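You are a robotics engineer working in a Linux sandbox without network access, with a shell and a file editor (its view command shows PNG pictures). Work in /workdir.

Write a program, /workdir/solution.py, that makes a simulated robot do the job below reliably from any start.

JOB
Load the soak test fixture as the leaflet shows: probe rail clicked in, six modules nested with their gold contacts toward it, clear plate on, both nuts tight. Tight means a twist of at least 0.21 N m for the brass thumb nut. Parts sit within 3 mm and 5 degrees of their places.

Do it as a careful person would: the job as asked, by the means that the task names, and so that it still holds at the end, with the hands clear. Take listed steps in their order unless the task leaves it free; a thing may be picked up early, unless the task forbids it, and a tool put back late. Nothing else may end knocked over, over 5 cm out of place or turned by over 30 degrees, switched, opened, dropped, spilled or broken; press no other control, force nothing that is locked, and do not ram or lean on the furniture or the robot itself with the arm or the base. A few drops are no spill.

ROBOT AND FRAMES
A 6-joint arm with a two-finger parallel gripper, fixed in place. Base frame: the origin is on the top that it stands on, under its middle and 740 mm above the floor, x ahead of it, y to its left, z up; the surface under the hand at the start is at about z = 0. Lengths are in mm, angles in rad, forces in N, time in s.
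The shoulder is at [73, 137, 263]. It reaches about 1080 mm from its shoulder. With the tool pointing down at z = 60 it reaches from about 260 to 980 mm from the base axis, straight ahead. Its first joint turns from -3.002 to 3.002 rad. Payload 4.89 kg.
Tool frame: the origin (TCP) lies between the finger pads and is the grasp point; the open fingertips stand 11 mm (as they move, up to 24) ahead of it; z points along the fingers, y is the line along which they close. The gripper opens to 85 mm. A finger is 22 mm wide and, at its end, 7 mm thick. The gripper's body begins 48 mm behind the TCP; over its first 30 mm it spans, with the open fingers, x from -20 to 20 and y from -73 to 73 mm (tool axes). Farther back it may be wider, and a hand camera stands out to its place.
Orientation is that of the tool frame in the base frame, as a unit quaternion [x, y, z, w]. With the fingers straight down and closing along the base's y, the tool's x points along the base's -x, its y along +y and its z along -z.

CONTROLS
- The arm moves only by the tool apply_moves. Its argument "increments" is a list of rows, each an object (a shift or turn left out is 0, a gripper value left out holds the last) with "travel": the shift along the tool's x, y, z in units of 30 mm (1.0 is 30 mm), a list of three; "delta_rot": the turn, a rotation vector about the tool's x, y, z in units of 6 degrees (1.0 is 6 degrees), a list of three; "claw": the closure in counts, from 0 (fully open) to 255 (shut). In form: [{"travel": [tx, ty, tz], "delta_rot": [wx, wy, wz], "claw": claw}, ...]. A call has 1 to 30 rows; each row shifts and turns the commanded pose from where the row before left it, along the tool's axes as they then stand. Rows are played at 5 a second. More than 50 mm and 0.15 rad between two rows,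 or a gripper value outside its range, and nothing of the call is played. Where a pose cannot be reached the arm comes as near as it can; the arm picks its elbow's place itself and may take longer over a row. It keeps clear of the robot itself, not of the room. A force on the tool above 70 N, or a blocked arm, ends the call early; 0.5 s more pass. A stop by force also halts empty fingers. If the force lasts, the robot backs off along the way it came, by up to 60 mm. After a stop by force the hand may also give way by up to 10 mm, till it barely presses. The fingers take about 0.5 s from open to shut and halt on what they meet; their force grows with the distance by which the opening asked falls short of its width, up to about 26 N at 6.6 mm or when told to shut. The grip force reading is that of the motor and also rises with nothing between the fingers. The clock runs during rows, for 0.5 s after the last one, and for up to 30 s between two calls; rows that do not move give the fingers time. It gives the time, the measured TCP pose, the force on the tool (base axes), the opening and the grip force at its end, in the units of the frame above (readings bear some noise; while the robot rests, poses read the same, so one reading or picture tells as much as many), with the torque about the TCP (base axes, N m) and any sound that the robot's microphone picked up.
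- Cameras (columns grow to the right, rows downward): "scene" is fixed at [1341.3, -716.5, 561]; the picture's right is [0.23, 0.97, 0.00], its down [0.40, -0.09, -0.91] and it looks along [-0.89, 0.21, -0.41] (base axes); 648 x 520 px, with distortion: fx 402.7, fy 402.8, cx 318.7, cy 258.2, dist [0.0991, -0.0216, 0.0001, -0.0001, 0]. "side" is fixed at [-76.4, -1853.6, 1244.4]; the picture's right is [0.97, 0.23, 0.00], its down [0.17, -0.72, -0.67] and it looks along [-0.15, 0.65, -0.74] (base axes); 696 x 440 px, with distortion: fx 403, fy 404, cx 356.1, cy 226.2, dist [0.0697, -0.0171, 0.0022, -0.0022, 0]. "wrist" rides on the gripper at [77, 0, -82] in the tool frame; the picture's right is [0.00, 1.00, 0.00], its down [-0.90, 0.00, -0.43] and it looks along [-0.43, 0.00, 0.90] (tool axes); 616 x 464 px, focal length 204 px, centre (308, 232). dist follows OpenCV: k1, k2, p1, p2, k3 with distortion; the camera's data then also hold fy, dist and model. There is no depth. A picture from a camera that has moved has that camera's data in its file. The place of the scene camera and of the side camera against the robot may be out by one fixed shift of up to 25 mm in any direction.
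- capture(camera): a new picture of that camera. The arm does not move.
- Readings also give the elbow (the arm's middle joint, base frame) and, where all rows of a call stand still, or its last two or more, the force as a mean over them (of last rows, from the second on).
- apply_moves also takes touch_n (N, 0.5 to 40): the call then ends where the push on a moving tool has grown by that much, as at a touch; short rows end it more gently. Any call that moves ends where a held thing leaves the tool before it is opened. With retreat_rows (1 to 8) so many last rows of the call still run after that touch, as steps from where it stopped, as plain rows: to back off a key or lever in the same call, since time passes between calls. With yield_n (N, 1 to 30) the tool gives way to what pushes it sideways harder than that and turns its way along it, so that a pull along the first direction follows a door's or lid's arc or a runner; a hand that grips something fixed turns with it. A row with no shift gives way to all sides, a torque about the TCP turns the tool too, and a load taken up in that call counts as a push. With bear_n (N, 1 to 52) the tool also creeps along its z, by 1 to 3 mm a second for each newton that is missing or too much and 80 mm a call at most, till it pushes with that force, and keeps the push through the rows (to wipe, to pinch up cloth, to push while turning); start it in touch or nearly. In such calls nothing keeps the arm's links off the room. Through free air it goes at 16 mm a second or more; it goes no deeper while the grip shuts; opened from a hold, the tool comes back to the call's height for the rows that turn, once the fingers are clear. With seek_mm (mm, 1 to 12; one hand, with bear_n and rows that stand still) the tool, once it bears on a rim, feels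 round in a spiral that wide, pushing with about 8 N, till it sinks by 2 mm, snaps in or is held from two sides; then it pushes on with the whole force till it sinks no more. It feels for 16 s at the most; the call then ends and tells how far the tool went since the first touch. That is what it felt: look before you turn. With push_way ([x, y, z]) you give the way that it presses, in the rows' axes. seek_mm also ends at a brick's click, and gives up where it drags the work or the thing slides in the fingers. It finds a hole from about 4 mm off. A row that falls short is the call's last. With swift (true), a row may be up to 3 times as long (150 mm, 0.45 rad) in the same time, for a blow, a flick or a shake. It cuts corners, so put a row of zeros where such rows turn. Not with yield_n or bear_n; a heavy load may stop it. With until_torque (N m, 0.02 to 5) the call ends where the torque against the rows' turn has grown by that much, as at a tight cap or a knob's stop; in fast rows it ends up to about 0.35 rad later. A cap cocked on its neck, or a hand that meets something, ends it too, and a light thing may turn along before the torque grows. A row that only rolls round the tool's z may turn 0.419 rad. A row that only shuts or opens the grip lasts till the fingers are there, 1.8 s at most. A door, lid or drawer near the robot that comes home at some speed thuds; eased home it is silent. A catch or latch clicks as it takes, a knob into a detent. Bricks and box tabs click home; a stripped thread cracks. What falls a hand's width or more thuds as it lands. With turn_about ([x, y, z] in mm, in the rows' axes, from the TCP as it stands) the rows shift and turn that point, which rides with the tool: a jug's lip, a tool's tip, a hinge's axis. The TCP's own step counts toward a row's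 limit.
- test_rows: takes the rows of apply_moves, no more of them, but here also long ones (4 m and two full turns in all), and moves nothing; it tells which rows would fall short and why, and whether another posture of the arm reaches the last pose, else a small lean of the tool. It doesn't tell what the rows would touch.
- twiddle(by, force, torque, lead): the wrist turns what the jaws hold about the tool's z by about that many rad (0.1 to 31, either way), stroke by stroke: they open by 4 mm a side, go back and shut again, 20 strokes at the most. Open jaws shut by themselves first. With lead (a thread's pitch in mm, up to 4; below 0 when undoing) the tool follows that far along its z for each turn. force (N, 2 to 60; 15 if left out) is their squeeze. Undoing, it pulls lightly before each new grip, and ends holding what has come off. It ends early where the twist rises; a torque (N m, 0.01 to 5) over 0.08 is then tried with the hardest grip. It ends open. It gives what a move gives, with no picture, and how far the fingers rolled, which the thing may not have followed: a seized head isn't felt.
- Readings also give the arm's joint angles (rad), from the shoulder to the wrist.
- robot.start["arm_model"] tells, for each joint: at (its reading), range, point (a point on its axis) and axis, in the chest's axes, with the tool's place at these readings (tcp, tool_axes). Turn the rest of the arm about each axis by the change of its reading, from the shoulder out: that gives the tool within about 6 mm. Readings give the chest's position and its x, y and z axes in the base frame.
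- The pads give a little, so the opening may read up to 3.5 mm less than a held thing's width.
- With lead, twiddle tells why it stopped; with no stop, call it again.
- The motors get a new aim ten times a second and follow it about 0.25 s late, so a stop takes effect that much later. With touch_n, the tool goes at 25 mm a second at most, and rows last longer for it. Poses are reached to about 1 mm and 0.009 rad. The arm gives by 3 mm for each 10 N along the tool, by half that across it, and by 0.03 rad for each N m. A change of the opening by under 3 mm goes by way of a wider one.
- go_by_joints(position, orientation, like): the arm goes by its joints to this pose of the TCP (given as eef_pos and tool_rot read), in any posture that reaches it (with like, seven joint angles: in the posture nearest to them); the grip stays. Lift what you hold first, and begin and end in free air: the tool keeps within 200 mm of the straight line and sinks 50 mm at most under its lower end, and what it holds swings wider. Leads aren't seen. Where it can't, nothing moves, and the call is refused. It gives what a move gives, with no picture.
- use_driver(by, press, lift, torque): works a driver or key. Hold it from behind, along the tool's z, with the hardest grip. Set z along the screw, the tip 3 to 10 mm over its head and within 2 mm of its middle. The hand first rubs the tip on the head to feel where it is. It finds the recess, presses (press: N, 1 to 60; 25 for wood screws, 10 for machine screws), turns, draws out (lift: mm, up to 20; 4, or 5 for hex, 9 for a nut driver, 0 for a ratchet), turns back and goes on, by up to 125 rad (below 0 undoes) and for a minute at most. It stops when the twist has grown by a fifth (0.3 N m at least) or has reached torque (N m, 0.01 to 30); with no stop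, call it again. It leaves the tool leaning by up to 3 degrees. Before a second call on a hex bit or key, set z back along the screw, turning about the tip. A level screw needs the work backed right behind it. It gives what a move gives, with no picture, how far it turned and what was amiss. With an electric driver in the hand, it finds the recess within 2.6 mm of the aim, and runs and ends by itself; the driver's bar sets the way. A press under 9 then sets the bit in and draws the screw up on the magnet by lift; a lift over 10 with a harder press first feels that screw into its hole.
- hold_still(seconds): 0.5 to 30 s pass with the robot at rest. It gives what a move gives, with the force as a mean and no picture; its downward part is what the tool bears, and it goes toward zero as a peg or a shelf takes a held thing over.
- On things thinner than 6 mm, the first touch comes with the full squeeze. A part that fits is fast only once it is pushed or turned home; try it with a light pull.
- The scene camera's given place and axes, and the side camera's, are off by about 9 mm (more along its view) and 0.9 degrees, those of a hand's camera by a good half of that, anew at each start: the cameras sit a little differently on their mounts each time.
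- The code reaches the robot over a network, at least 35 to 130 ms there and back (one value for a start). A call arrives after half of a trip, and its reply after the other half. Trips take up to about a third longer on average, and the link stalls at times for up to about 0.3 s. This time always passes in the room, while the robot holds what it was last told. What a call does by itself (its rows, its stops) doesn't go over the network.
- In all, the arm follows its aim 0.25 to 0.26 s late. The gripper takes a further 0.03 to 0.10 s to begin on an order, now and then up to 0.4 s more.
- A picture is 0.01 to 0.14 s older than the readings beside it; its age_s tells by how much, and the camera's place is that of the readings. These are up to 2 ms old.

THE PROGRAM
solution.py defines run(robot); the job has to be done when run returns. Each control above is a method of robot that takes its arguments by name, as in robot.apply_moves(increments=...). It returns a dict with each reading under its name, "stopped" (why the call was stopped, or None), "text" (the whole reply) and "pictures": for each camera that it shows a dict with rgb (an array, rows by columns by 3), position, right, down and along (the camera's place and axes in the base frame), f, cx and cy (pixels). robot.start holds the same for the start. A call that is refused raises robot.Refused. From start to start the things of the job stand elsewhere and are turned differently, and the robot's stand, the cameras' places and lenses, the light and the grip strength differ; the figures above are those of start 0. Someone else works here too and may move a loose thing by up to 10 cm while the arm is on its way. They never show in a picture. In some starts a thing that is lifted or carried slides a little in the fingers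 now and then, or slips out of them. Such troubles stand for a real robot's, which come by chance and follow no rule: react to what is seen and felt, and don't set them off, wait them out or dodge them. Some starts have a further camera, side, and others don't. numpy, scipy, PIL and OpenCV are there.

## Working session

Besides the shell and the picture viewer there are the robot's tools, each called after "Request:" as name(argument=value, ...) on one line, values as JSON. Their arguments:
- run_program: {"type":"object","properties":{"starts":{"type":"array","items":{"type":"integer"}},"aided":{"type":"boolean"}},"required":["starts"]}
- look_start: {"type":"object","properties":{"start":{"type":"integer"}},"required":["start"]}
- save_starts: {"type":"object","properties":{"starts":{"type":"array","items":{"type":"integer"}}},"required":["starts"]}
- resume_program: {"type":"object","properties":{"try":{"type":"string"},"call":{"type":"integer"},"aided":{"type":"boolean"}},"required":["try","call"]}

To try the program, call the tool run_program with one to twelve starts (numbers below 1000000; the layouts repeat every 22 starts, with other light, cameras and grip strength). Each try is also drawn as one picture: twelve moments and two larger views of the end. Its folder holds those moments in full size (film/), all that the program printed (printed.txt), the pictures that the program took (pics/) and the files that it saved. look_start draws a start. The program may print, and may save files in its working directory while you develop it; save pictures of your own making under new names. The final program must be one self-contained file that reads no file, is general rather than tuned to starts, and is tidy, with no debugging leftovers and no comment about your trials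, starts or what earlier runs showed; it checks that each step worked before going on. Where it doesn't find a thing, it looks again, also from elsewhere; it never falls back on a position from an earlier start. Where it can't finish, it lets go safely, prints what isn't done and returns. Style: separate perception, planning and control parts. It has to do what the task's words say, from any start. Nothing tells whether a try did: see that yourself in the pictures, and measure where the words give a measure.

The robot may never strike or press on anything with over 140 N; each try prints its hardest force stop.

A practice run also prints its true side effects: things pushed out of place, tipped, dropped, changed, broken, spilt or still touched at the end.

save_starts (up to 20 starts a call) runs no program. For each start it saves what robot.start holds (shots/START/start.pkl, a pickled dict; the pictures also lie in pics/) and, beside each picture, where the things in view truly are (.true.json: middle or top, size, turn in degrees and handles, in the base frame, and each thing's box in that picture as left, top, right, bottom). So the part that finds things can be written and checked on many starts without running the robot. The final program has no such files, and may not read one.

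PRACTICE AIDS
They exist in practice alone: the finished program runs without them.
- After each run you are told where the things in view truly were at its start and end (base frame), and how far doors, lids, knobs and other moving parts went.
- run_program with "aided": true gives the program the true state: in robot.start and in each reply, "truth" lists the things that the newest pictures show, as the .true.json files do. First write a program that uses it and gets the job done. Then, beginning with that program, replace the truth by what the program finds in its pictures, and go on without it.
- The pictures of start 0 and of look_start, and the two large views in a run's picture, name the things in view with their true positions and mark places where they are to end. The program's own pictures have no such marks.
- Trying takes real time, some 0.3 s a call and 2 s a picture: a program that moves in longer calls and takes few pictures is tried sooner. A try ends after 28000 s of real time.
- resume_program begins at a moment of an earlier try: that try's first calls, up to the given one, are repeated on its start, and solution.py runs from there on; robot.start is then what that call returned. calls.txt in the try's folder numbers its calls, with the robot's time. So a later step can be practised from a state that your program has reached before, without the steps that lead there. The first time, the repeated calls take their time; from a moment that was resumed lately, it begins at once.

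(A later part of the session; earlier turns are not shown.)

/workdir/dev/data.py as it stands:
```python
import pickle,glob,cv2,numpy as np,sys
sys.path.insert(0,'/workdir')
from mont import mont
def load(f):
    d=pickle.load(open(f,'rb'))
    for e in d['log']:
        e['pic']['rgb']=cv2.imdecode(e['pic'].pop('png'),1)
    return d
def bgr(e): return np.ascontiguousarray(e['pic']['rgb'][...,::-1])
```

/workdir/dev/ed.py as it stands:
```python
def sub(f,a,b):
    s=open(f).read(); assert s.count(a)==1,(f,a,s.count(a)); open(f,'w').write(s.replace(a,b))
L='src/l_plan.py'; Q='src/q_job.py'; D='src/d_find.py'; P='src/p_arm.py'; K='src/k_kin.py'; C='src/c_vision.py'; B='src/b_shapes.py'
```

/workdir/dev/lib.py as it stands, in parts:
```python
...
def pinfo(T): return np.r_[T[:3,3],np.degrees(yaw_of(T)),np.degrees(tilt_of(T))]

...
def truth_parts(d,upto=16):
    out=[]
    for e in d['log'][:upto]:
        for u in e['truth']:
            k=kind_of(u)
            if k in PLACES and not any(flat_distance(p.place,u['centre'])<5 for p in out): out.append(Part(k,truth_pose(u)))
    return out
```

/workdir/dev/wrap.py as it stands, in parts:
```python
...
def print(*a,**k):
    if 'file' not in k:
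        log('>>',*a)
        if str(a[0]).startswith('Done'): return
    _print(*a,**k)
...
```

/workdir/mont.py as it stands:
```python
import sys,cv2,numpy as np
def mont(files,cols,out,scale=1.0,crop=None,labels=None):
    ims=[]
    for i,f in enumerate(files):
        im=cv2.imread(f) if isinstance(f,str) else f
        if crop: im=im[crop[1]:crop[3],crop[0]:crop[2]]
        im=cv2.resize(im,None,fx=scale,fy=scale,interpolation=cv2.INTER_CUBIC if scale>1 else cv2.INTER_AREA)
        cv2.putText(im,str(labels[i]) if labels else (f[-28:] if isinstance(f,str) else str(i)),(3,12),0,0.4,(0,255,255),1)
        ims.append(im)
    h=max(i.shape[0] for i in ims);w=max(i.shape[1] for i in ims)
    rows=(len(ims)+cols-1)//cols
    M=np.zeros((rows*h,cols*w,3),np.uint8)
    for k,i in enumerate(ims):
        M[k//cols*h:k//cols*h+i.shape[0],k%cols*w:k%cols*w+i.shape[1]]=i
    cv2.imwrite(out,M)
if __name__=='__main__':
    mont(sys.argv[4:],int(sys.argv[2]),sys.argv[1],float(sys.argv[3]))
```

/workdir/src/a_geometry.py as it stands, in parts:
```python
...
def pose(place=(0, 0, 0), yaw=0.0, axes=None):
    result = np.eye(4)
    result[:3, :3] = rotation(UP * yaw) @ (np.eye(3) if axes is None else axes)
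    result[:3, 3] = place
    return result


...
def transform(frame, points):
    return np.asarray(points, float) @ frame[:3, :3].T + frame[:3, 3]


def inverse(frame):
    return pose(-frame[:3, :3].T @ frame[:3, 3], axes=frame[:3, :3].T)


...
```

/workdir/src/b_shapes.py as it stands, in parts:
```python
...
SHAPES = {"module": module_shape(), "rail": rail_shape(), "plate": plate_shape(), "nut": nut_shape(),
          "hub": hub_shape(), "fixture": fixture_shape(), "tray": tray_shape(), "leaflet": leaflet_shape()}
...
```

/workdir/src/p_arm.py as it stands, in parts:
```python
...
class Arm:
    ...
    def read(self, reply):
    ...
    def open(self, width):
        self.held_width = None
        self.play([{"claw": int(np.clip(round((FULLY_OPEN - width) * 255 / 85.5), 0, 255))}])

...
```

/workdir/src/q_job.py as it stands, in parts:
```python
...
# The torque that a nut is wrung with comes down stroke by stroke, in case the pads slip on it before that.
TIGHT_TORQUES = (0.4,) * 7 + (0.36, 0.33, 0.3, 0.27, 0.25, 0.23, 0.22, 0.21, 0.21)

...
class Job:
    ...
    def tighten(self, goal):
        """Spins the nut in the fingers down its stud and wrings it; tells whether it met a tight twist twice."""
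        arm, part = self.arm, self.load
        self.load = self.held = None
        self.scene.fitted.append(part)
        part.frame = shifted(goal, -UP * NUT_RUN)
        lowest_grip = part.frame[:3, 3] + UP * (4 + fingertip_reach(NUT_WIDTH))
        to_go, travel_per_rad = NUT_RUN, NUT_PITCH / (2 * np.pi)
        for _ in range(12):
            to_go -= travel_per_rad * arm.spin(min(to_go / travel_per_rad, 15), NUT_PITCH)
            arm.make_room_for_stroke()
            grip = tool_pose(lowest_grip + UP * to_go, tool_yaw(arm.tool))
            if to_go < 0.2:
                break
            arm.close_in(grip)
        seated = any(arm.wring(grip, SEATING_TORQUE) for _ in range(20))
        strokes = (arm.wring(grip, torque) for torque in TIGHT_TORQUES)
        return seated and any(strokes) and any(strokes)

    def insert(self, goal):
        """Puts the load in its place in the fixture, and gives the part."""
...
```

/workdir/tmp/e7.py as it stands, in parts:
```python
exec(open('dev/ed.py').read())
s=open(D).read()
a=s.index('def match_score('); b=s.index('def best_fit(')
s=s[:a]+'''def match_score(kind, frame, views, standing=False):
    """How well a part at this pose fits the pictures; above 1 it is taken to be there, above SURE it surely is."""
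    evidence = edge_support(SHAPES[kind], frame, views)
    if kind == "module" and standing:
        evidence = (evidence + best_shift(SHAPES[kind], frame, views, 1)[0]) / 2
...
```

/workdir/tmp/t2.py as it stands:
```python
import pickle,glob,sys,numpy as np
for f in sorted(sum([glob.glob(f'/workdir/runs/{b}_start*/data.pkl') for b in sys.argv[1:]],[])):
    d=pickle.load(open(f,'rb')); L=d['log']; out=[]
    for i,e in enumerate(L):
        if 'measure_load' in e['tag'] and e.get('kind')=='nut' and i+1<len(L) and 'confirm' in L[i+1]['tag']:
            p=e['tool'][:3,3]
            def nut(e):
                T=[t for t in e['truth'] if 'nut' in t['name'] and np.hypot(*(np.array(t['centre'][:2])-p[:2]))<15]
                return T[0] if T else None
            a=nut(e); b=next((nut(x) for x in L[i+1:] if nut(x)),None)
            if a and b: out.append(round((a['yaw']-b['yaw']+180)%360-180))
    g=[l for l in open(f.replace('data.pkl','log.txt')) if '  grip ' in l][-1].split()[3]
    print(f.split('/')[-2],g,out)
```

Request:
run_program(starts=[153,161,164,165,166,167,168,169,170,171,172,173], aided=true)

```text
start 153: the program ran to its end; ended at 1281 s after 594 calls; force stops 0; side effects: none; picture: runs/045_start153/film.png
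truly, at the start (base frame, mm): silver sensor module middle [559.0, -343.0, 14.0], turned -169.0 degrees; silver sensor module middle [832.0, -201.0, 14.0], turned -3.0 degrees; silver sensor module middle [657.0, -442.0, 14.0], turned 2.0 degrees; silver sensor module middle [469.0, -407.0, 14.0], turned -123.0 degrees; silver sensor module middle [649.0, -116.0, 14.0], turned -57.0 degrees; silver sensor module middle [341.0, -433.0, 14.0], turned -18.0 degrees; clear hold-down plate middle [81.0, -287.0, 19.0], turned 178.0 degrees; white probe rail middle [110.0, -392.0, 13.0], turned -178.0 degrees; brass thumb nut middle [443.0, -143.0, 7.0], turned 79.0 degrees; brass thumb nut middle [499.0, -118.0, 7.0], turned 16.0 degrees; pink antistatic tray middle [717.0, -301.0, 5.0], turned 180.0 degrees
truly, at the end (base frame, mm): silver sensor module middle [440.0, -317.0, 30.0], turned -180.0 degrees; silver sensor module middle [440.0, -233.0, 30.0], turned 0.0 degrees; silver sensor module middle [381.0, -232.0, 30.0], turned 0.0 degrees; silver sensor module middle [320.0, -318.0, 30.0], turned 180.0 degrees; silver sensor module middle [320.0, -232.0, 30.0], turned 0.0 degrees; silver sensor module middle [380.0, -317.0, 30.0], turned -179.0 degrees; clear hold-down plate middle [381.0, -274.0, 63.0], turned -180.0 degrees; white probe rail middle [380.0, -275.0, 27.0], turned 180.0 degrees; brass thumb nut middle [264.0, -275.0, 65.0], turned 51.0 degrees; brass thumb nut middle [496.0, -275.0, 65.0], turned 3.0 degrees; leaflet middle [380.0, -579.0, 133.0], turned -180.0 degrees; pink antistatic tray middle [717.0, -301.0, 5.0], turned 180.0 degrees

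start 161: the program ran to its end; ended at 1533 s after 683 calls; force stops 0; side effects: none; picture: runs/045_start161/film.png
truly, at the start (base frame, mm): silver sensor module middle [781.0, 12.0, 18.0], turned 126.0 degrees; silver sensor module middle [922.0, -38.0, 14.0], turned 68.0 degrees; silver sensor module middle [673.0, 188.0, 14.0], turned -69.0 degrees; silver sensor module middle [757.0, -114.0, 14.0], turned 119.0 degrees; silver sensor module middle [563.0, 347.0, 14.0], turned 83.0 degrees; silver sensor module middle [758.0, 185.0, 14.0], turned 114.0 degrees; clear hold-down plate middle [227.0, 240.0, 19.0], turned -164.0 degrees; white probe rail middle [186.0, -99.0, 13.0], turned -97.0 degrees; brass thumb nut middle [588.0, -25.0, 7.0], turned 65.0 degrees; brass thumb nut middle [776.0, 257.0, 7.0], turned 80.0 degrees
truly, at the end (base frame, mm): silver sensor module middle [420.0, 168.0, 30.0], turned 0.0 degrees; silver sensor module middle [480.0, 168.0, 30.0], turned 0.0 degrees; silver sensor module middle [420.0, 83.0, 30.0], turned 180.0 degrees; silver sensor module middle [540.0, 168.0, 30.0], turned 0.0 degrees; silver sensor module middle [480.0, 82.0, 30.0], turned -180.0 degrees; silver sensor module middle [540.0, 82.0, 30.0], turned -180.0 degrees; clear hold-down plate middle [481.0, 125.0, 63.0], turned -180.0 degrees; white probe rail middle [480.0, 125.0, 27.0], turned 180.0 degrees; brass thumb nut middle [596.0, 125.0, 65.0], turned 80.0 degrees; brass thumb nut middle [364.0, 125.0, 65.0], turned 60.0 degrees; leaflet middle [489.0, -167.0, 133.0], turned 177.0 degrees; pink antistatic tray middle [767.0, 62.0, 5.0], turned -178.0 degrees
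Trying again: the part slipped out of the fingers.

start 164: the program ran to its end; ended at 1363 s after 677 calls; force stops 0; side effects: none; picture: runs/045_start164/film.png
truly, at the start (base frame, mm): silver sensor module middle [873.0, -139.0, 14.0], turned -1.0 degrees; silver sensor module middle [595.0, -96.0, 14.0], turned 54.0 degrees; silver sensor module middle [671.0, -200.0, 14.0], turned -4.0 degrees; silver sensor module middle [805.0, -72.0, 14.0], turned 111.0 degrees; silver sensor module middle [588.0, -401.0, 14.0], turned -29.0 degrees; silver sensor module middle [817.0, -276.0, 18.0], turned -14.0 degrees; clear hold-down plate middle [167.0, -253.0, 19.0], turned 179.0 degrees; white probe rail middle [220.0, -376.0, 13.0], turned -177.0 degrees; brass thumb nut middle [441.0, -115.0, 7.0], turned -141.0 degrees; brass thumb nut middle [929.0, -341.0, 7.0], turned -160.0 degrees; leaflet middle [475.0, -568.0, 133.0], turned 175.0 degrees; pink antistatic tray middle [765.0, -330.0, 5.0], turned 180.0 degrees
truly, at the end (base frame, mm): silver sensor module middle [540.0, -233.0, 30.0], turned 0.0 degrees; silver sensor module middle [480.0, -318.0, 30.0], turned 179.0 degrees; silver sensor module middle [540.0, -318.0, 30.0], turned 179.0 degrees; silver sensor module middle [480.0, -232.0, 30.0], turned 0.0 degrees; silver sensor module middle [420.0, -317.0, 30.0], turned -180.0 degrees; silver sensor module middle [420.0, -232.0, 30.0], turned 0.0 degrees; clear hold-down plate middle [479.0, -275.0, 63.0], turned 180.0 degrees; white probe rail middle [480.0, -275.0, 27.0], turned 180.0 degrees; brass thumb nut middle [364.0, -275.0, 65.0], turned 179.0 degrees; brass thumb nut middle [596.0, -275.0, 65.0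], turned -158.0 degrees; leaflet middle [475.0, -568.0, 133.0], turned 175.0 degrees; pink antistatic tray middle [765.0, -330.0, 5.0], turned -180.0 degrees
Trying again: the fingers missed the module.
Trying again: the part slipped out of the fingers.
Trying again: the part slipped out of the fingers.

start 165: the program ran to its end; ended at 1266 s after 607 calls; force stops 0; side effects: none; picture: runs/045_start165/film.png
truly, at the start (base frame, mm): silver sensor module middle [742.0, -505.0, 14.0], turned -80.0 degrees; silver sensor module middle [901.0, -157.0, 14.0], turned 71.0 degrees; silver sensor module middle [794.0, -358.0, 18.0], turned -118.0 degrees; silver sensor module middle [537.0, -56.0, 14.0], turned 18.0 degrees; silver sensor module middle [801.0, -159.0, 14.0], turned -48.0 degrees; silver sensor module middle [534.0, -412.0, 14.0], turned -53.0 degrees; clear hold-down plate middle [149.0, -258.0, 19.0], turned -176.0 degrees; white probe rail middle [222.0, -381.0, 13.0], turned 12.0 degrees; brass thumb nut middle [413.0, -415.0, 7.0], turned -72.0 degrees; brass thumb nut middle [493.0, -150.0, 7.0], turned 104.0 degrees; leaflet middle [481.0, -573.0, 133.0], turned -176.0 degrees
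truly, at the end (base frame, mm): silver sensor module middle [480.0, -233.0, 30.0], turned 0.0 degrees; silver sensor module middle [540.0, -233.0, 30.0], turned 0.0 degrees; silver sensor module middle [540.0, -317.0, 30.0], turned 180.0 degrees; silver sensor module middle [480.0, -318.0, 30.0], turned -180.0 degrees; silver sensor module middle [421.0, -232.0, 30.0], turned 0.0 degrees; silver sensor module middle [420.0, -317.0, 30.0], turned -180.0 degrees; clear hold-down plate middle [479.0, -275.0, 63.0], turned -180.0 degrees; white probe rail middle [480.0, -275.0, 27.0], turned 0.0 degrees; brass thumb nut middle [596.0, -275.0, 65.0], turned -81.0 degrees; brass thumb nut middle [364.0, -275.0, 65.0], turned 84.0 degrees; leaflet middle [481.0, -573.0, 133.0], turned -176.0 degrees; pink antistatic tray middle [765.0, -330.0, 5.0], turned -180.0 degrees
Trying again: the part slipped out of the fingers.

start 166: the program ran to its end; ended at 1048 s after 514 calls; force stops 0; side effects: none; picture: runs/045_start166/film.png
truly, at the start (base frame, mm): silver sensor module middle [723.0, -217.0, 14.0], turned 22.0 degrees; silver sensor module middle [615.0, -398.0, 14.0], turned -139.0 degrees; silver sensor module middle [433.0, -138.0, 14.0], turned -168.0 degrees; silver sensor module middle [886.0, -122.0, 14.0], turned 36.0 degrees; silver sensor module middle [581.0, -91.0, 14.0], turned 41.0 degrees; silver sensor module middle [442.0, -408.0, 14.0], turned 121.0 degrees; clear hold-down plate middle [285.0, -169.0, 19.0], turned -95.0 degrees; white probe rail middle [178.0, -461.0, 13.0], turned -113.0 degrees; brass thumb nut middle [352.0, -389.0, 7.0], turned 78.0 degrees; brass thumb nut middle [788.0, -197.0, 7.0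], turned 52.0 degrees; pink antistatic tray middle [765.0, -330.0, 5.0], turned -180.0 degrees
truly, at the end (base frame, mm): silver sensor module middle [480.0, -232.0, 30.0], turned 0.0 degrees; silver sensor module middle [540.0, -318.0, 30.0], turned -180.0 degrees; silver sensor module middle [480.0, -318.0, 30.0], turned 180.0 degrees; silver sensor module middle [541.0, -233.0, 30.0], turned 0.0 degrees; silver sensor module middle [420.0, -232.0, 30.0], turned 0.0 degrees; silver sensor module middle [421.0, -318.0, 30.0], turned -180.0 degrees; clear hold-down plate middle [480.0, -274.0, 63.0], turned 180.0 degrees; white probe rail middle [480.0, -275.0, 27.0], turned -180.0 degrees; brass thumb nut middle [364.0, -275.0, 65.0], turned 54.0 degrees; brass thumb nut middle [596.0, -275.0, 65.0], turned 31.0 degrees; leaflet middle [540.0, -572.0, 133.0], turned 179.0 degrees; pink antistatic tray middle [765.0, -330.0, 5.0], turned -180.0 degrees

start 167: the program ran to its end; ended at 1280 s after 629 calls; force stops 0; side effects: none; picture: runs/045_start167/film.png
truly, at the start (base frame, mm): silver sensor module middle [822.0, -327.0, 18.0], turned -177.0 degrees; silver sensor module middle [612.0, -152.0, 14.0], turned 101.0 degrees; silver sensor module middle [440.0, -139.0, 14.0], turned 156.0 degrees; silver sensor module middle [698.0, -335.0, 18.0], turned -23.0 degrees; silver sensor module middle [954.0, -287.0, 14.0], turned 18.0 degrees; silver sensor module middle [709.0, -201.0, 14.0], turned -123.0 degrees; clear hold-down plate middle [164.0, -292.0, 19.0], turned 178.0 degrees; white probe rail middle [415.0, -400.0, 13.0], turned 7.0 degrees; brass thumb nut middle [588.0, -391.0, 7.0], turned 166.0 degrees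; brass thumb nut middle [626.0, -83.0, 7.0], turned 134.0 degrees
truly, at the end (base frame, mm): silver sensor module middle [481.0, -232.0, 30.0], turned 0.0 degrees; silver sensor module middle [481.0, -318.0, 30.0], turned -180.0 degrees; silver sensor module middle [420.0, -317.0, 30.0], turned 180.0 degrees; silver sensor module middle [540.0, -318.0, 30.0], turned 180.0 degrees; silver sensor module middle [540.0, -233.0, 30.0], turned 0.0 degrees; silver sensor module middle [420.0, -232.0, 30.0], turned 0.0 degrees; clear hold-down plate middle [481.0, -275.0, 63.0], turned 180.0 degrees; white probe rail middle [480.0, -275.0, 27.0], turned 0.0 degrees; brass thumb nut middle [364.0, -275.0, 65.0], turned 147.0 degrees; brass thumb nut middle [596.0, -275.0, 65.0], turned 111.0 degrees; leaflet middle [544.0, -559.0, 133.0], turned -177.0 degrees; pink antistatic tray middle [764.0, -333.0, 5.0], turned -180.0 degrees
Trying again: the part slipped out of the fingers.
Trying again: the part slipped out of the fingers.

start 168: the program ran to its end; ended at 1146 s after 548 calls; force stops 1, the hardest at 70 N; side effects: none; picture: runs/045_start168/film.png
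truly, at the start (base frame, mm): silver sensor module middle [928.0, -403.0, 14.0], turned -171.0 degrees; silver sensor module middle [583.0, -436.0, 14.0], turned -24.0 degrees; silver sensor module middle [473.0, -426.0, 14.0], turned 117.0 degrees; silver sensor module middle [663.0, -223.0, 14.0], turned 123.0 degrees; silver sensor module middle [794.0, -436.0, 14.0], turned -52.0 degrees; silver sensor module middle [770.0, -306.0, 18.0], turned -32.0 degrees; clear hold-down plate middle [151.0, -338.0, 19.0], turned 86.0 degrees; white probe rail middle [367.0, -120.0, 13.0], turned -153.0 degrees; brass thumb nut middle [532.0, -79.0, 7.0], turned 92.0 degrees; brass thumb nut middle [724.0, -143.0, 7.0], turned 153.0 degrees; leaflet middle [484.0, -580.0, 133.0], turned 179.0 degrees
truly, at the end (base frame, mm): silver sensor module middle [541.0, -233.0, 30.0], turned 0.0 degrees; silver sensor module middle [480.0, -318.0, 30.0], turned -180.0 degrees; silver sensor module middle [420.0, -318.0, 30.0], turned -180.0 degrees; silver sensor module middle [540.0, -318.0, 30.0], turned -180.0 degrees; silver sensor module middle [481.0, -232.0, 30.0], turned 0.0 degrees; silver sensor module middle [420.0, -233.0, 30.0], turned 0.0 degrees; clear hold-down plate middle [481.0, -274.0, 63.0], turned 0.0 degrees; white probe rail middle [480.0, -275.0, 27.0], turned -180.0 degrees; brass thumb nut middle [364.0, -275.0, 65.0], turned 77.0 degrees; brass thumb nut middle [596.0, -275.0, 65.0], turned 136.0 degrees; leaflet middle [484.0, -580.0, 133.0], turned 179.0 degrees; pink antistatic tray middle [765.0, -330.0, 5.0], turned -180.0 degrees

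start 169: the program ran to its end; ended at 1185 s after 578 calls; force stops 0; side effects: none; picture: runs/045_start169/film.png
truly, at the start (base frame, mm): silver sensor module middle [926.0, 413.0, 14.0], turned 119.0 degrees; silver sensor module middle [703.0, 189.0, 14.0], turned -20.0 degrees; silver sensor module middle [651.0, 66.0, 14.0], turned 26.0 degrees; silver sensor module middle [754.0, 293.0, 18.0], turned -167.0 degrees; silver sensor module middle [705.0, 100.0, 14.0], turned -164.0 degrees; silver sensor module middle [455.0, 265.0, 14.0], turned 33.0 degrees; clear hold-down plate middle [282.0, -39.0, 19.0], turned -121.0 degrees; white probe rail middle [462.0, -126.0, 13.0], turned 52.0 degrees; brass thumb nut middle [592.0, 336.0, 7.0], turned 69.0 degrees; brass thumb nut middle [638.0, 373.0, 7.0], turned 73.0 degrees; pink antistatic tray middle [774.0, 308.0, 5.0], turned -135.0 degrees
truly, at the end (base frame, mm): silver sensor module middle [546.0, 217.0, 30.0], turned 45.0 degrees; silver sensor module middle [606.0, 157.0, 30.0], turned -135.0 degrees; silver sensor module middle [521.0, 73.0, 30.0], turned -135.0 degrees; silver sensor module middle [504.0, 175.0, 30.0], turned 45.0 degrees; silver sensor module middle [462.0, 132.0, 30.0], turned 45.0 degrees; silver sensor module middle [565.0, 115.0, 30.0], turned -135.0 degrees; clear hold-down plate middle [534.0, 145.0, 63.0], turned -135.0 degrees; white probe rail middle [534.0, 145.0, 27.0], turned 45.0 degrees; brass thumb nut middle [452.0, 63.0, 65.0], turned 37.0 degrees; brass thumb nut middle [616.0, 227.0, 65.0], turned 36.0 degrees; leaflet middle [737.0, -83.0, 133.0], turned -135.0 degrees; pink antistatic tray middle [774.0, 308.0, 5.0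], turned -135.0 degrees
Trying again: the part slipped out of the fingers.
Trying again: the part slipped out of the fingers.

start 170: the program ran to its end; ended at 1253 s after 597 calls; force stops 0; side effects: none; picture: runs/045_start170/film.png
truly, at the start (base frame, mm): silver sensor module middle [713.0, -436.0, 14.0], turned 137.0 degrees; silver sensor module middle [512.0, -26.0, 14.0], turned 151.0 degrees; silver sensor module middle [360.0, -377.0, 14.0], turned -69.0 degrees; silver sensor module middle [583.0, -404.0, 14.0], turned -154.0 degrees; silver sensor module middle [831.0, -360.0, 18.0], turned 132.0 degrees; silver sensor module middle [466.0, -435.0, 14.0], turned -85.0 degrees; clear hold-down plate middle [169.0, -305.0, 19.0], turned -158.0 degrees; white probe rail middle [295.0, -448.0, 13.0], turned -179.0 degrees; brass thumb nut middle [662.0, -33.0, 7.0], turned 42.0 degrees; brass thumb nut middle [712.0, -88.0, 7.0], turned -138.0 degrees
truly, at the end (base frame, mm): silver sensor module middle [420.0, -232.0, 30.0], turned 0.0 degrees; silver sensor module middle [540.0, -318.0, 30.0], turned 180.0 degrees; silver sensor module middle [540.0, -233.0, 30.0], turned 0.0 degrees; silver sensor module middle [480.0, -317.0, 30.0], turned -180.0 degrees; silver sensor module middle [480.0, -232.0, 30.0], turned -1.0 degrees; silver sensor module middle [420.0, -317.0, 30.0], turned -180.0 degrees; clear hold-down plate middle [479.0, -275.0, 63.0], turned -180.0 degrees; white probe rail middle [480.0, -275.0, 27.0], turned -180.0 degrees; brass thumb nut middle [596.0, -275.0, 65.0], turned 11.0 degrees; brass thumb nut middle [364.0, -275.0, 65.0], turned -156.0 degrees; leaflet middle [480.0, -579.0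, 133.0], turned 180.0 degrees; pink antistatic tray middle [777.0, -316.0, 5.0], turned 178.0 degrees

start 171: the program ran to its end; ended at 1157 s after 558 calls; force stops 0; side effects: none; picture: runs/045_start171/film.png
truly, at the start (base frame, mm): silver sensor module middle [832.0, 222.0, 14.0], turned -44.0 degrees; silver sensor module middle [638.0, 87.0, 14.0], turned -6.0 degrees; silver sensor module middle [873.0, -60.0, 14.0], turned -40.0 degrees; silver sensor module middle [754.0, 219.0, 14.0], turned -2.0 degrees; silver sensor module middle [602.0, -18.0, 14.0], turned -39.0 degrees; silver sensor module middle [456.0, 259.0, 14.0], turned -29.0 degrees; clear hold-down plate middle [286.0, 248.0, 19.0], turned -113.0 degrees; white probe rail middle [311.0, -6.0, 13.0], turned 168.0 degrees; brass thumb nut middle [538.0, -13.0, 7.0], turned -31.0 degrees; brass thumb nut middle [713.0, 291.0, 7.0], turned -83.0 degrees; leaflet middle [476.0, -173.0, 133.0], turned 177.0 degrees
truly, at the end (base frame, mm): silver sensor module middle [420.0, 168.0, 30.0], turned 1.0 degrees; silver sensor module middle [540.0, 168.0, 30.0], turned 0.0 degrees; silver sensor module middle [480.0, 168.0, 30.0], turned 0.0 degrees; silver sensor module middle [540.0, 82.0, 30.0], turned 179.0 degrees; silver sensor module middle [480.0, 83.0, 30.0], turned 180.0 degrees; silver sensor module middle [420.0, 83.0, 30.0], turned 180.0 degrees; clear hold-down plate middle [480.0, 125.0, 63.0], turned 180.0 degrees; white probe rail middle [480.0, 125.0, 27.0], turned -180.0 degrees; brass thumb nut middle [364.0, 125.0, 65.0], turned -52.0 degrees; brass thumb nut middle [596.0, 125.0, 65.0], turned -100.0 degrees; leaflet middle [476.0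, -173.0, 133.0], turned 177.0 degrees; pink antistatic tray middle [765.0, 70.0, 5.0], turned -180.0 degrees

start 172: the program ran to its end; ended at 1631 s after 752 calls; force stops 0; side effects: none; picture: runs/045_start172/film.png
truly, at the start (base frame, mm): silver sensor module middle [723.0, -366.0, 18.0], turned -162.0 degrees; silver sensor module middle [777.0, -448.0, 14.0], turned 79.0 degrees; silver sensor module middle [359.0, -413.0, 14.0], turned 45.0 degrees; silver sensor module middle [851.0, -483.0, 14.0], turned 159.0 degrees; silver sensor module middle [826.0, -154.0, 14.0], turned 170.0 degrees; silver sensor module middle [468.0, -419.0, 14.0], turned 160.0 degrees; clear hold-down plate middle [169.0, -261.0, 19.0], turned 173.0 degrees; white probe rail middle [189.0, -404.0, 13.0], turned 179.0 degrees; brass thumb nut middle [753.0, -191.0, 7.0], turned -34.0 degrees; brass thumb nut middle [481.0, -113.0, 7.0], turned -150.0 degrees
truly, at the end (base frame, mm): silver sensor module middle [540.0, -318.0, 30.0], turned -180.0 degrees; silver sensor module middle [420.0, -233.0, 30.0], turned 0.0 degrees; silver sensor module middle [480.0, -318.0, 30.0], turned -180.0 degrees; silver sensor module middle [540.0, -232.0, 30.0], turned 0.0 degrees; silver sensor module middle [480.0, -233.0, 30.0], turned 0.0 degrees; silver sensor module middle [420.0, -317.0, 30.0], turned 180.0 degrees; clear hold-down plate middle [480.0, -275.0, 63.0], turned -180.0 degrees; white probe rail middle [480.0, -275.0, 27.0], turned 180.0 degrees; brass thumb nut middle [596.0, -275.0, 65.0], turned -53.0 degrees; brass thumb nut middle [364.0, -275.0, 65.0], turned -165.0 degrees; leaflet middle [439.0, -574.0, 133.0], turned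 -178.0 degrees; pink antistatic tray middle [760.0, -329.0, 5.0], turned -179.0 degrees
Trying again: the fingers missed the module.
Trying again: the part slipped out of the fingers.
Trying again: the part slipped out of the fingers.
Trying again: the part slipped out of the fingers.

start 173: the program ran to its end; ended at 1283 s after 611 calls; force stops 0; side effects: none; picture: runs/045_start173/film.png
truly, at the start (base frame, mm): silver sensor module middle [407.0, -566.0, 14.0], turned 179.0 degrees; silver sensor module middle [767.0, -575.0, 14.0], turned 133.0 degrees; silver sensor module middle [607.0, -175.0, 14.0], turned 163.0 degrees; silver sensor module middle [322.0, -335.0, 14.0], turned -58.0 degrees; silver sensor module middle [635.0, -250.0, 14.0], turned 40.0 degrees; silver sensor module middle [701.0, -357.0, 14.0], turned 112.0 degrees; clear hold-down plate middle [330.0, 34.0, 19.0], turned 167.0 degrees; white probe rail middle [213.0, -90.0, 13.0], turned 127.0 degrees; brass thumb nut middle [283.0, -286.0, 7.0], turned 111.0 degrees; brass thumb nut middle [549.0, -215.0, 7.0], turned -70.0 degrees
truly, at the end (base frame, mm): silver sensor module middle [500.0, -263.0, 30.0], turned -45.0 degrees; silver sensor module middle [458.0, -221.0, 30.0], turned -45.0 degrees; silver sensor module middle [398.0, -281.0, 30.0], turned 134.0 degrees; silver sensor module middle [356.0, -239.0, 30.0], turned 135.0 degrees; silver sensor module middle [440.0, -324.0, 30.0], turned 135.0 degrees; silver sensor module middle [416.0, -178.0, 30.0], turned -45.0 degrees; clear hold-down plate middle [428.0, -251.0, 63.0], turned 135.0 degrees; white probe rail middle [428.0, -251.0, 27.0], turned 135.0 degrees; brass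 thumb nut middle [510.0, -333.0, 65.0], turned 94.0 degrees; brass thumb nut middle [346.0, -169.0, 65.0], turned -88.0 degrees; leaflet middle [151.0, -412.0, 133.0], turned 136.0 degrees; pink antistatic tray middle [590.0, -491.0, 5.0], turned 135.0 degrees
```

```bash
cd /workdir; export OMP_NUM_THREADS=1 OPENBLAS_NUM_THREADS=1; python tmp/t2.py 045; grep -B3 -A3 LIMIT runs/045_start168/log.txt | cut -c1-180; for r in runs/044_start* runs/045_start*; do grep -B3 "slipped out" $r/log.txt | grep -v "^--" | tr -s ' ' | cut -c1-110 | sed "s/^/${r##*start} /" | grep -v ">>\|hover" ; done | head -90
```

```text
045_start153 38.0 [16, 24]
045_start161 22.9 [27, 26]
045_start164 44.4 [26, 29]
045_start165 33.5 [23, 22]
045_start166 43.9 [24, 23]
045_start167 36.4 [25, 23]
045_start168 42.6 [22, 21]
045_start169 29.7 [22, 22]
045_start170 43.3 [24, 24]
045_start171 39.8 [23, 24]
045_start172 24.1 [26, 27]
045_start173 22.1 [27, 27]
[699|84]   seat True [-0.1  0.2  0.8 -0.1  0.2 -0.1]
[749|84]    tw 15 14.992 z 89.3 [ 0.1  0.2 -0.1] 
[811|84]    tw 15 14.992 z 85.6 [-0.1  0.1  0.1] 
[836|84]    LIMIT t: 836.1 | eef_pos: [364.1, -275.2, 84.1] | tool_rot: [0.315, 0.949, 0.001, 0.006] | ft_force: [0.1, -0.4, 0.6] | ft_torque: [0.04, -0.01, -0.02] | opening: 27.7 
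[836|84]    ! the force on the tool passed its limit at 70 N (   [364.1, -275.2, 84.1] 27.7  4.887
[836|84]    tw 5.2 4.887 z 84.1 [ 0.1 -0.4  0.6] the force on the tool passed its limit at 70 N (the readings are from after the 
[848|84]    wring 0.15 False off [ 0.1 -0.5 -0.9] roll -0.429
152 [529|71] grip 24.6 21.4 F [-0.1 0.1 0.3] 
152 [532|71] ! the held thing left the tool; the commanded pose [891.9, 181.8, 80.2] 0.0 
152 [628|87] grip 15.8 21.2 F [0.1 0. 1.6] 
152 [635|87] ! the held thing left the tool; the commanded pose thud [412.3, -27.4, 134.5] 0.0 
152 [731|101] grip 27.3 20.8 F [-0.4 -0.2 0.2] 
152 [734|101] ! the held thing left the tool; the commanded pose [537.2, 277.1, 78.6] 0.1 
152 [857|114] grip 27.1 20.6 F [0.2 0.1 1. ] 
152 [860|114] ! the held thing left the tool; the commanded pose [314.7, 174.5, 63.4] 0.0 
155 [648|83] grip 28.0 33.7 F [ 0. -0.3 -0.1] 
155 [651|83] ! the held thing left the tool; the commanded pose [455.6, -169.8, 71.0] 0.0 
158 [544|75] grip 16.0 26.3 F [0.4 0.7 1.3] 
158 [554|75] ! the held thing left the tool; the commanded pose [156.2, -393.3, 203.6] 0.0 
160 [169|27] grip 25.0 42.5 F [-0.1 -0.2 0.5] 
160 [176|27] ! the held thing left the tool; the commanded pose [542.0, -377.6, 106.2] 0.2 
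163 [95|18] CHOOSE rail [ 286.6 -434.1 0. 177.6 0. ] final lean [0. 0.] open 44.0 TRUTH d[-0.4 -0.1 -0. ] dyaw -0.
163 [105|19] grip 24.0 21.3 F [0.1 0.1 0.7] 
163 [152|27] grip 24.1 20.7 F [-0. -0. 0.3] 
163 [154|27] ! the held thing left the tool; the commanded pose [330.8, -411.3, 69.3] 0.1 
163 [255|43] grip 25.0 20.8 F [-0.1 -0. 0.2] 
163 [258|43] ! the held thing left the tool; the commanded pose [718.1, -269.2, 105.1] 0.2 
163 [374|55] grip 25.4 20.7 F [-0.2 0.1 0.4] 
163 [380|55] ! the held thing left the tool; the commanded pose [645.5, -286.3, 130.1] 0.0 
163 [578|73] grip 24.7 20.7 F [0. 0.1 0.1] 
163 [580|73] ! the held thing left the tool; the commanded pose [806.7, -272.9, 71.1] 0.1 
163 [713|85] grip 25.2 20.8 F [-0.2 0. 1.1] 
163 [718|85] ! the held thing left the tool; the commanded pose [729.8, -288.0, 131.8] 0.1 
163 [1068|124] grip 25.3 21.3 F [-0.2 -0.1 1. ] 
163 [1077|124] ! the held thing left the tool; the commanded pose [614.9, -208.7, 105.4] 0.0 
161 [180|19] grip 28.2 23.0 F [-0.9 -0.3 3. ] 
161 [192|19] ! the held thing left the tool; the commanded pose [362.9, 345.8, 116.4] 0.0 
164 [529|72] grip 25.1 43.5 F [0.2 0.1 0. ] 
164 [533|72] ! the held thing left the tool; the commanded pose [873.4, -131.4, 105.1] 0.0 
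164 [634|84] CHOOSE module [ 769.6 -192.4 0. 101.6 0. ] final lean [0. 0.] open 44.0 TRUTH d[-0.3 0.6 0. ] dyaw -0
164 [650|85] grip 25.3 43.6 F [-0. 0.2 1.4] 
165 [518|66] CHOOSE module [ 900.7 -156.5 0. 71.7 0. ] final lean [0. 0.] open 44.0 TRUTH d[-0.2 0.4 0. ] dyaw 0.7
165 [532|67] grip 24.8 33.7 F [-0.5 -0.3 -0. ] 
167 [363|51] grip 24.8 36.5 F [-0.1 -0. 0.1] 
167 [366|51] ! the held thing left the tool; the commanded pose [714.8, -205.7, 99.8] 0.0 
167 [620|80] grip 25.4 36.6 F [-0.2 -0.1 0.2] 
167 [623|80] ! the held thing left the tool; the commanded pose [950.5, -273.6, 83.8] 0.0 
169 [391|51] grip 25.4 29.8 F [ 0.1 -0.1 0.6] 
169 [393|51] ! the held thing left the tool; the commanded pose [706.6, 92.2, 63.8] 0.0 
169 [499|67] grip 25.2 30.0 F [-0.2 -0.1 0.8] 
169 [502|67] ! the held thing left the tool; the commanded pose [756.5, 285.1, 71.5] 0.0 
172 [392|56] grip 24.5 24.3 F [-0.3 0. 0.3] 
172 [398|56] ! the held thing left the tool; the commanded pose [556.5, -310.0, 104.7] 0.1 
172 [487|67] CHOOSE module [ 633.3 -225.2 15.8 -12.2 91. ] RELOCATE [ 690. -190.9 0. 83.7 0. ] lean [ 8.3 -30.8] o
172 [516|67] grip 39.8 24.4 F [0. 0. 0.2] 
172 [526|67] ! the held thing left the tool; the commanded pose [687.2, -209.0, 96.4] 0.2 
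172 [631|78] grip 25.3 24.8 F [-0.5 -0.1 1.9] 
172 [638|78] ! the held thing left the tool; the commanded pose [532.2, -210.8, 105.4] 0.0 
```

```bash
cd /workdir; export OMP_NUM_THREADS=1 OPENBLAS_NUM_THREADS=1; grep -A22 "CHOOSE nut" runs/045_start153/log.txt | tr -s ' ' | cut -c1-150 | head -24; python - <<'EOF'
import pickle,glob,numpy as np
for f in ['045_start153','044_start157','044_start163','045_start168']:
    L=pickle.load(open(f'/workdir/runs/{f}/data.pkl','rb'))['log']
    for i,e in enumerate(L):
        if 'measure_load' in e['tag'] and e.get('kind')=='nut':
            p=e['tool'][:3,3]; print(f,[(t['yaw'],t['tilt']) for x in L[i:i+3] for t in x['truth'] if 'nut' in t['name'] and np.hypot(*(np.array(t['centre'][:2])-p[:2]))<15], np.degrees(np.arctan2(-e['tool'][1,0],-e['tool'][0,0])).round(1))
EOF
```

```text
[819|86] CHOOSE nut [ 443.4 -143.1 0. 11.9 0. ] final lean [0. 0.] open 48.0 TRUTH d[ 0.4 -0.1 0. ] dyaw 0.0 tilt 0
[825|87] hover shows 1.00 sup 0.73 [ 0.1 -0.9 -3. ] 
[832|87] grip 27.4 39.3 F [ 0. -0. -0.] 
[840|88] held change [-0.1 -0. 0.5] [ 0. 0.7 -0. ] o 27.4 TRUTH d[ 0.4 -0.7 -0.1] dyaw -0.0 tilt 1
[844|88] push 6 went -7.7 True F [-0.2 0.4 0. ]
[844|88] seat True [ 0.1 0.3 0. 0.5 0.1 -0. ]
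[893|88] tw 15 14.992 z 89.0 [-0.1 -0.2 0. ] 
[953|88] tw 15 14.992 z 84.5 [ 0.1 -0. -0.3] 
[982|88] tw 5.2 5.201 z 85.5 [-0. 0.1 0.1] 
[993|88] wring 0.15 False off [0.3 0.7 0.7] roll -0.14
[1006|88] wring 0.15 False off [-0.6 0.3 -0.6] roll -0.147
[1011|88] ! the torque grew by the amount asked; the command [264.2, -274.5, 84.7] 27.3 
[1013|88] wring 0.15 True off [ 0.5 -0.3 0.4] roll -0.14
[1018|88] ! the torque grew by the amount asked; the command [264.0, -275.2, 86.1] 27.2 
[1020|88] wring 0.4 True off [-0. -0.3 0.2] roll -0.14
[1024|88] ! the torque grew by the amount asked; the command [264.1, -275.4, 85.9] 27.2 
[1027|88] wring 0.4 True off [ 0.3 0.8 -0. ] roll -0.134
[1048|92] confirm True sup 0.65 [ 0.3 -0.2 0.3 -1.6 -1.2 2.7] goal TRUTH d[0. 0.1 0. ] dyaw 0.0 tilt 0
[1048|92] >> Done: thumb nut 1.
[1055|94] CHOOSE nut [ 498.9 -117.8 0. -11.3 0. ] final lean [0. 0.] open 48.0 TRUTH d[-0.1 0.2 0. ] dyaw 0.0 tilt 0
[1058|95] hover shows 1.00 sup 0.75 [-0.1 -0.3 -1.7] 
[1065|95] grip 28.0 38.0 F [-0.1 0.1 -0.1] 
[1072|96] held change [-0.1 -0. -0. ] [0. 0.9 0. ] o 28.0 TRUTH d[ 0.6 -0.7 0. ] dyaw -0.0 tilt 2
[1078|96] push 6 went -6.8 True F [ 0.4 -0.6 2. ]
045_start153 [(67.0, 1), (51.0, 0), (51.0, 0)] -60.0
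045_start153 [(27.0, 2), (3.0, 0), (3.0, 0)] -30.0
044_start157 [(-119.0, 0), (-139.0, 0), (-139.0, 0)] -30.3
044_start157 [(-132.0, 1), (-154.0, 0), (-154.0, 0)] -30.3
044_start163 [(73.0, 1), (49.0, 0), (49.0, 0)] -30.3
044_start163 [(10.0, 0), (-10.0, 0), (-10.0, 0)] -30.2
045_start168 [(99.0, 1), (77.0, 0), (77.0, 0)] -29.7
045_start168 [(157.0, 1), (136.0, 0), (136.0, 0)] -30.1
```

```bash
cd /workdir; export OMP_NUM_THREADS=1 OPENBLAS_NUM_THREADS=1; cat > tmp/e1.py <<'EOF'
exec(open('dev/ed.py').read())
sub(Q,'(0.4,) * 7 + (0.36, 0.33, 0.3, 0.27, 0.25, 0.23, 0.22, 0.21, 0.21)','(0.4,) * 7 + (0.36, 0.33, 0.3, 0.28, 0.26, 0.24, 0.23, 0.22) + (0.21,) * 4')
sub(Q,'tells whether it met a tight twist twice.','tells whether three strokes met a tight twist.')
sub(Q,'return seated and any(strokes) and any(strokes)','return seated and all(any(strokes) for _ in range(3))')
EOF
python tmp/e1.py; cat > tmp/lay.py <<'EOF'
import sys; sys.path.insert(0,'/workdir/dev')
from lib import *
import pickle
LAY={}
for f in sorted(glob.glob('/workdir/runs/04[45]_start*/data.pkl')):
    st=int(f.split('/')[-2].split('start')[1]); d=pickle.load(open(f,'rb'))
    LAY[st%22]=dict(start=d['start'],scene=d['scene'],parts=[(p.kind,p.frame) for p in truth_parts(d)])
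pickle.dump(LAY,open('/workdir/tmp/layouts.pkl','wb'))
im=np.full((900,1400,3),255,np.uint8); px=lambda p:(int(700+p[0]),int(450-p[1]))
col=dict(module=(120,120,120),rail=(255,0,0),plate=(0,0,255),nut=(0,170,220))
for k,l in sorted(LAY.items()):
    F=inverse(l['scene']['fixture']); print(k,len(l['parts']),pinfo(F@pose((60,0,0)))[[0,1,3]].round(),'tray',pinfo(F@l['scene']['tray'])[[0,1,3]].round(),'leaf',pinfo(F@l['scene']['leaflet'])[[0,1,3]].round())
    cv2.circle(im,px(transform(F,(60,0,0))),8,(0,150,0),-1)
    for kind,fr in l['parts']:
        h=transform(F@fr,SHAPES[kind].hull); cv2.polylines(im,[cv2.convexHull(np.array([px(p) for p in h]))],True,col[kind],1)
    for n in('leaflet','tray'): cv2.polylines(im,[cv2.convexHull(np.array([px(p) for p in transform(F@l['scene'][n],SHAPES[n].hull)]))],True,(230,200,230),1)
cv2.rectangle(im,px((-140,-78)),px((140,78)),(0,0,0),2); cv2.rectangle(im,px((-600,-406)),px((600,394)),(0,0,0),1); cv2.imwrite('/workdir/tmp/a.png',im)
EOF
python tmp/lay.py
```

```text
0 10 [ 428.  182. -135.] tray [285. -93.   9.] leaf [  -0. -220.    1.]
1 10 [-420.  275.   -0.] tray [324. -65.   5.] leaf [  13. -218.   -1.]
2 10 [-421.  274.    0.] tray [285. -54.   0.] leaf [   3. -208.   -0.]
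3 10 [-420.  275.    0.] tray [283. -58. 177.] leaf [ -16. -209.   -1.]
4 10 [-420.  275.    0.] tray [270. -82. 171.] leaf [  -1. -208.   -0.]
5 10 [-419.  277.   -0.] tray [285. -56.  -0.] leaf [  -1. -209.   -0.]
6 10 [-419.  276.   -0.] tray [285. -55.  -0.] leaf [   0. -201.    3.]
7 10 [-420. -126.    0.] tray [287. -64.   1.] leaf [  12. -199.   -3.]
8 10 [-421.  274.    0.] tray [285. -54.   0.] leaf [ -25. -202.    4.]
9 10 [-420.  273.    0.] tray [301. -46. 177.] leaf [  -5. -206.    1.]
10 10 [-422.  272.    0.] tray [286. -52.   0.] leaf [   8. -198.   -4.]
11 10 [-419.  275.   -0.] tray [285. -55.   0.] leaf [  -5. -203.    4.]
12 10 [-420.  276.   -0.] tray [283. -55.   0.] leaf [  64. -203.   -1.]
13 10 [-421.  273.    0.] tray [284. -58.   0.] leaf [  55. -191.    2.]
14 10 [-420.  276.   -0.] tray [283. -56.   0.] leaf [   6. -210.   -1.]
15 10 [-438.  232.  -45.] tray [285. -55.   0.] leaf [ -18. -212.    0.]
16 10 [-420.  275.   -0.] tray [298. -41. 178.] leaf [   7. -201.   -4.]
17 10 [-420. -126.    0.] tray [285. -56.  -0.] leaf [   4. -201.   -2.]
18 10 [-420.  275.   -0.] tray [280. -55.   1.] leaf [ -40. -207.    2.]
19 10 [-437.  -82.   45.] tray [ 283.  -55. -180.] leaf [ -95. -216.    1.]
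20 10 [-387.  233.  -45.] tray [286. -56.  -0.] leaf [  18. -216.   -1.]
21 10 [-320.  275.   -0.] tray [337. -27.  -0.] leaf [   2. -211.    0.]
```

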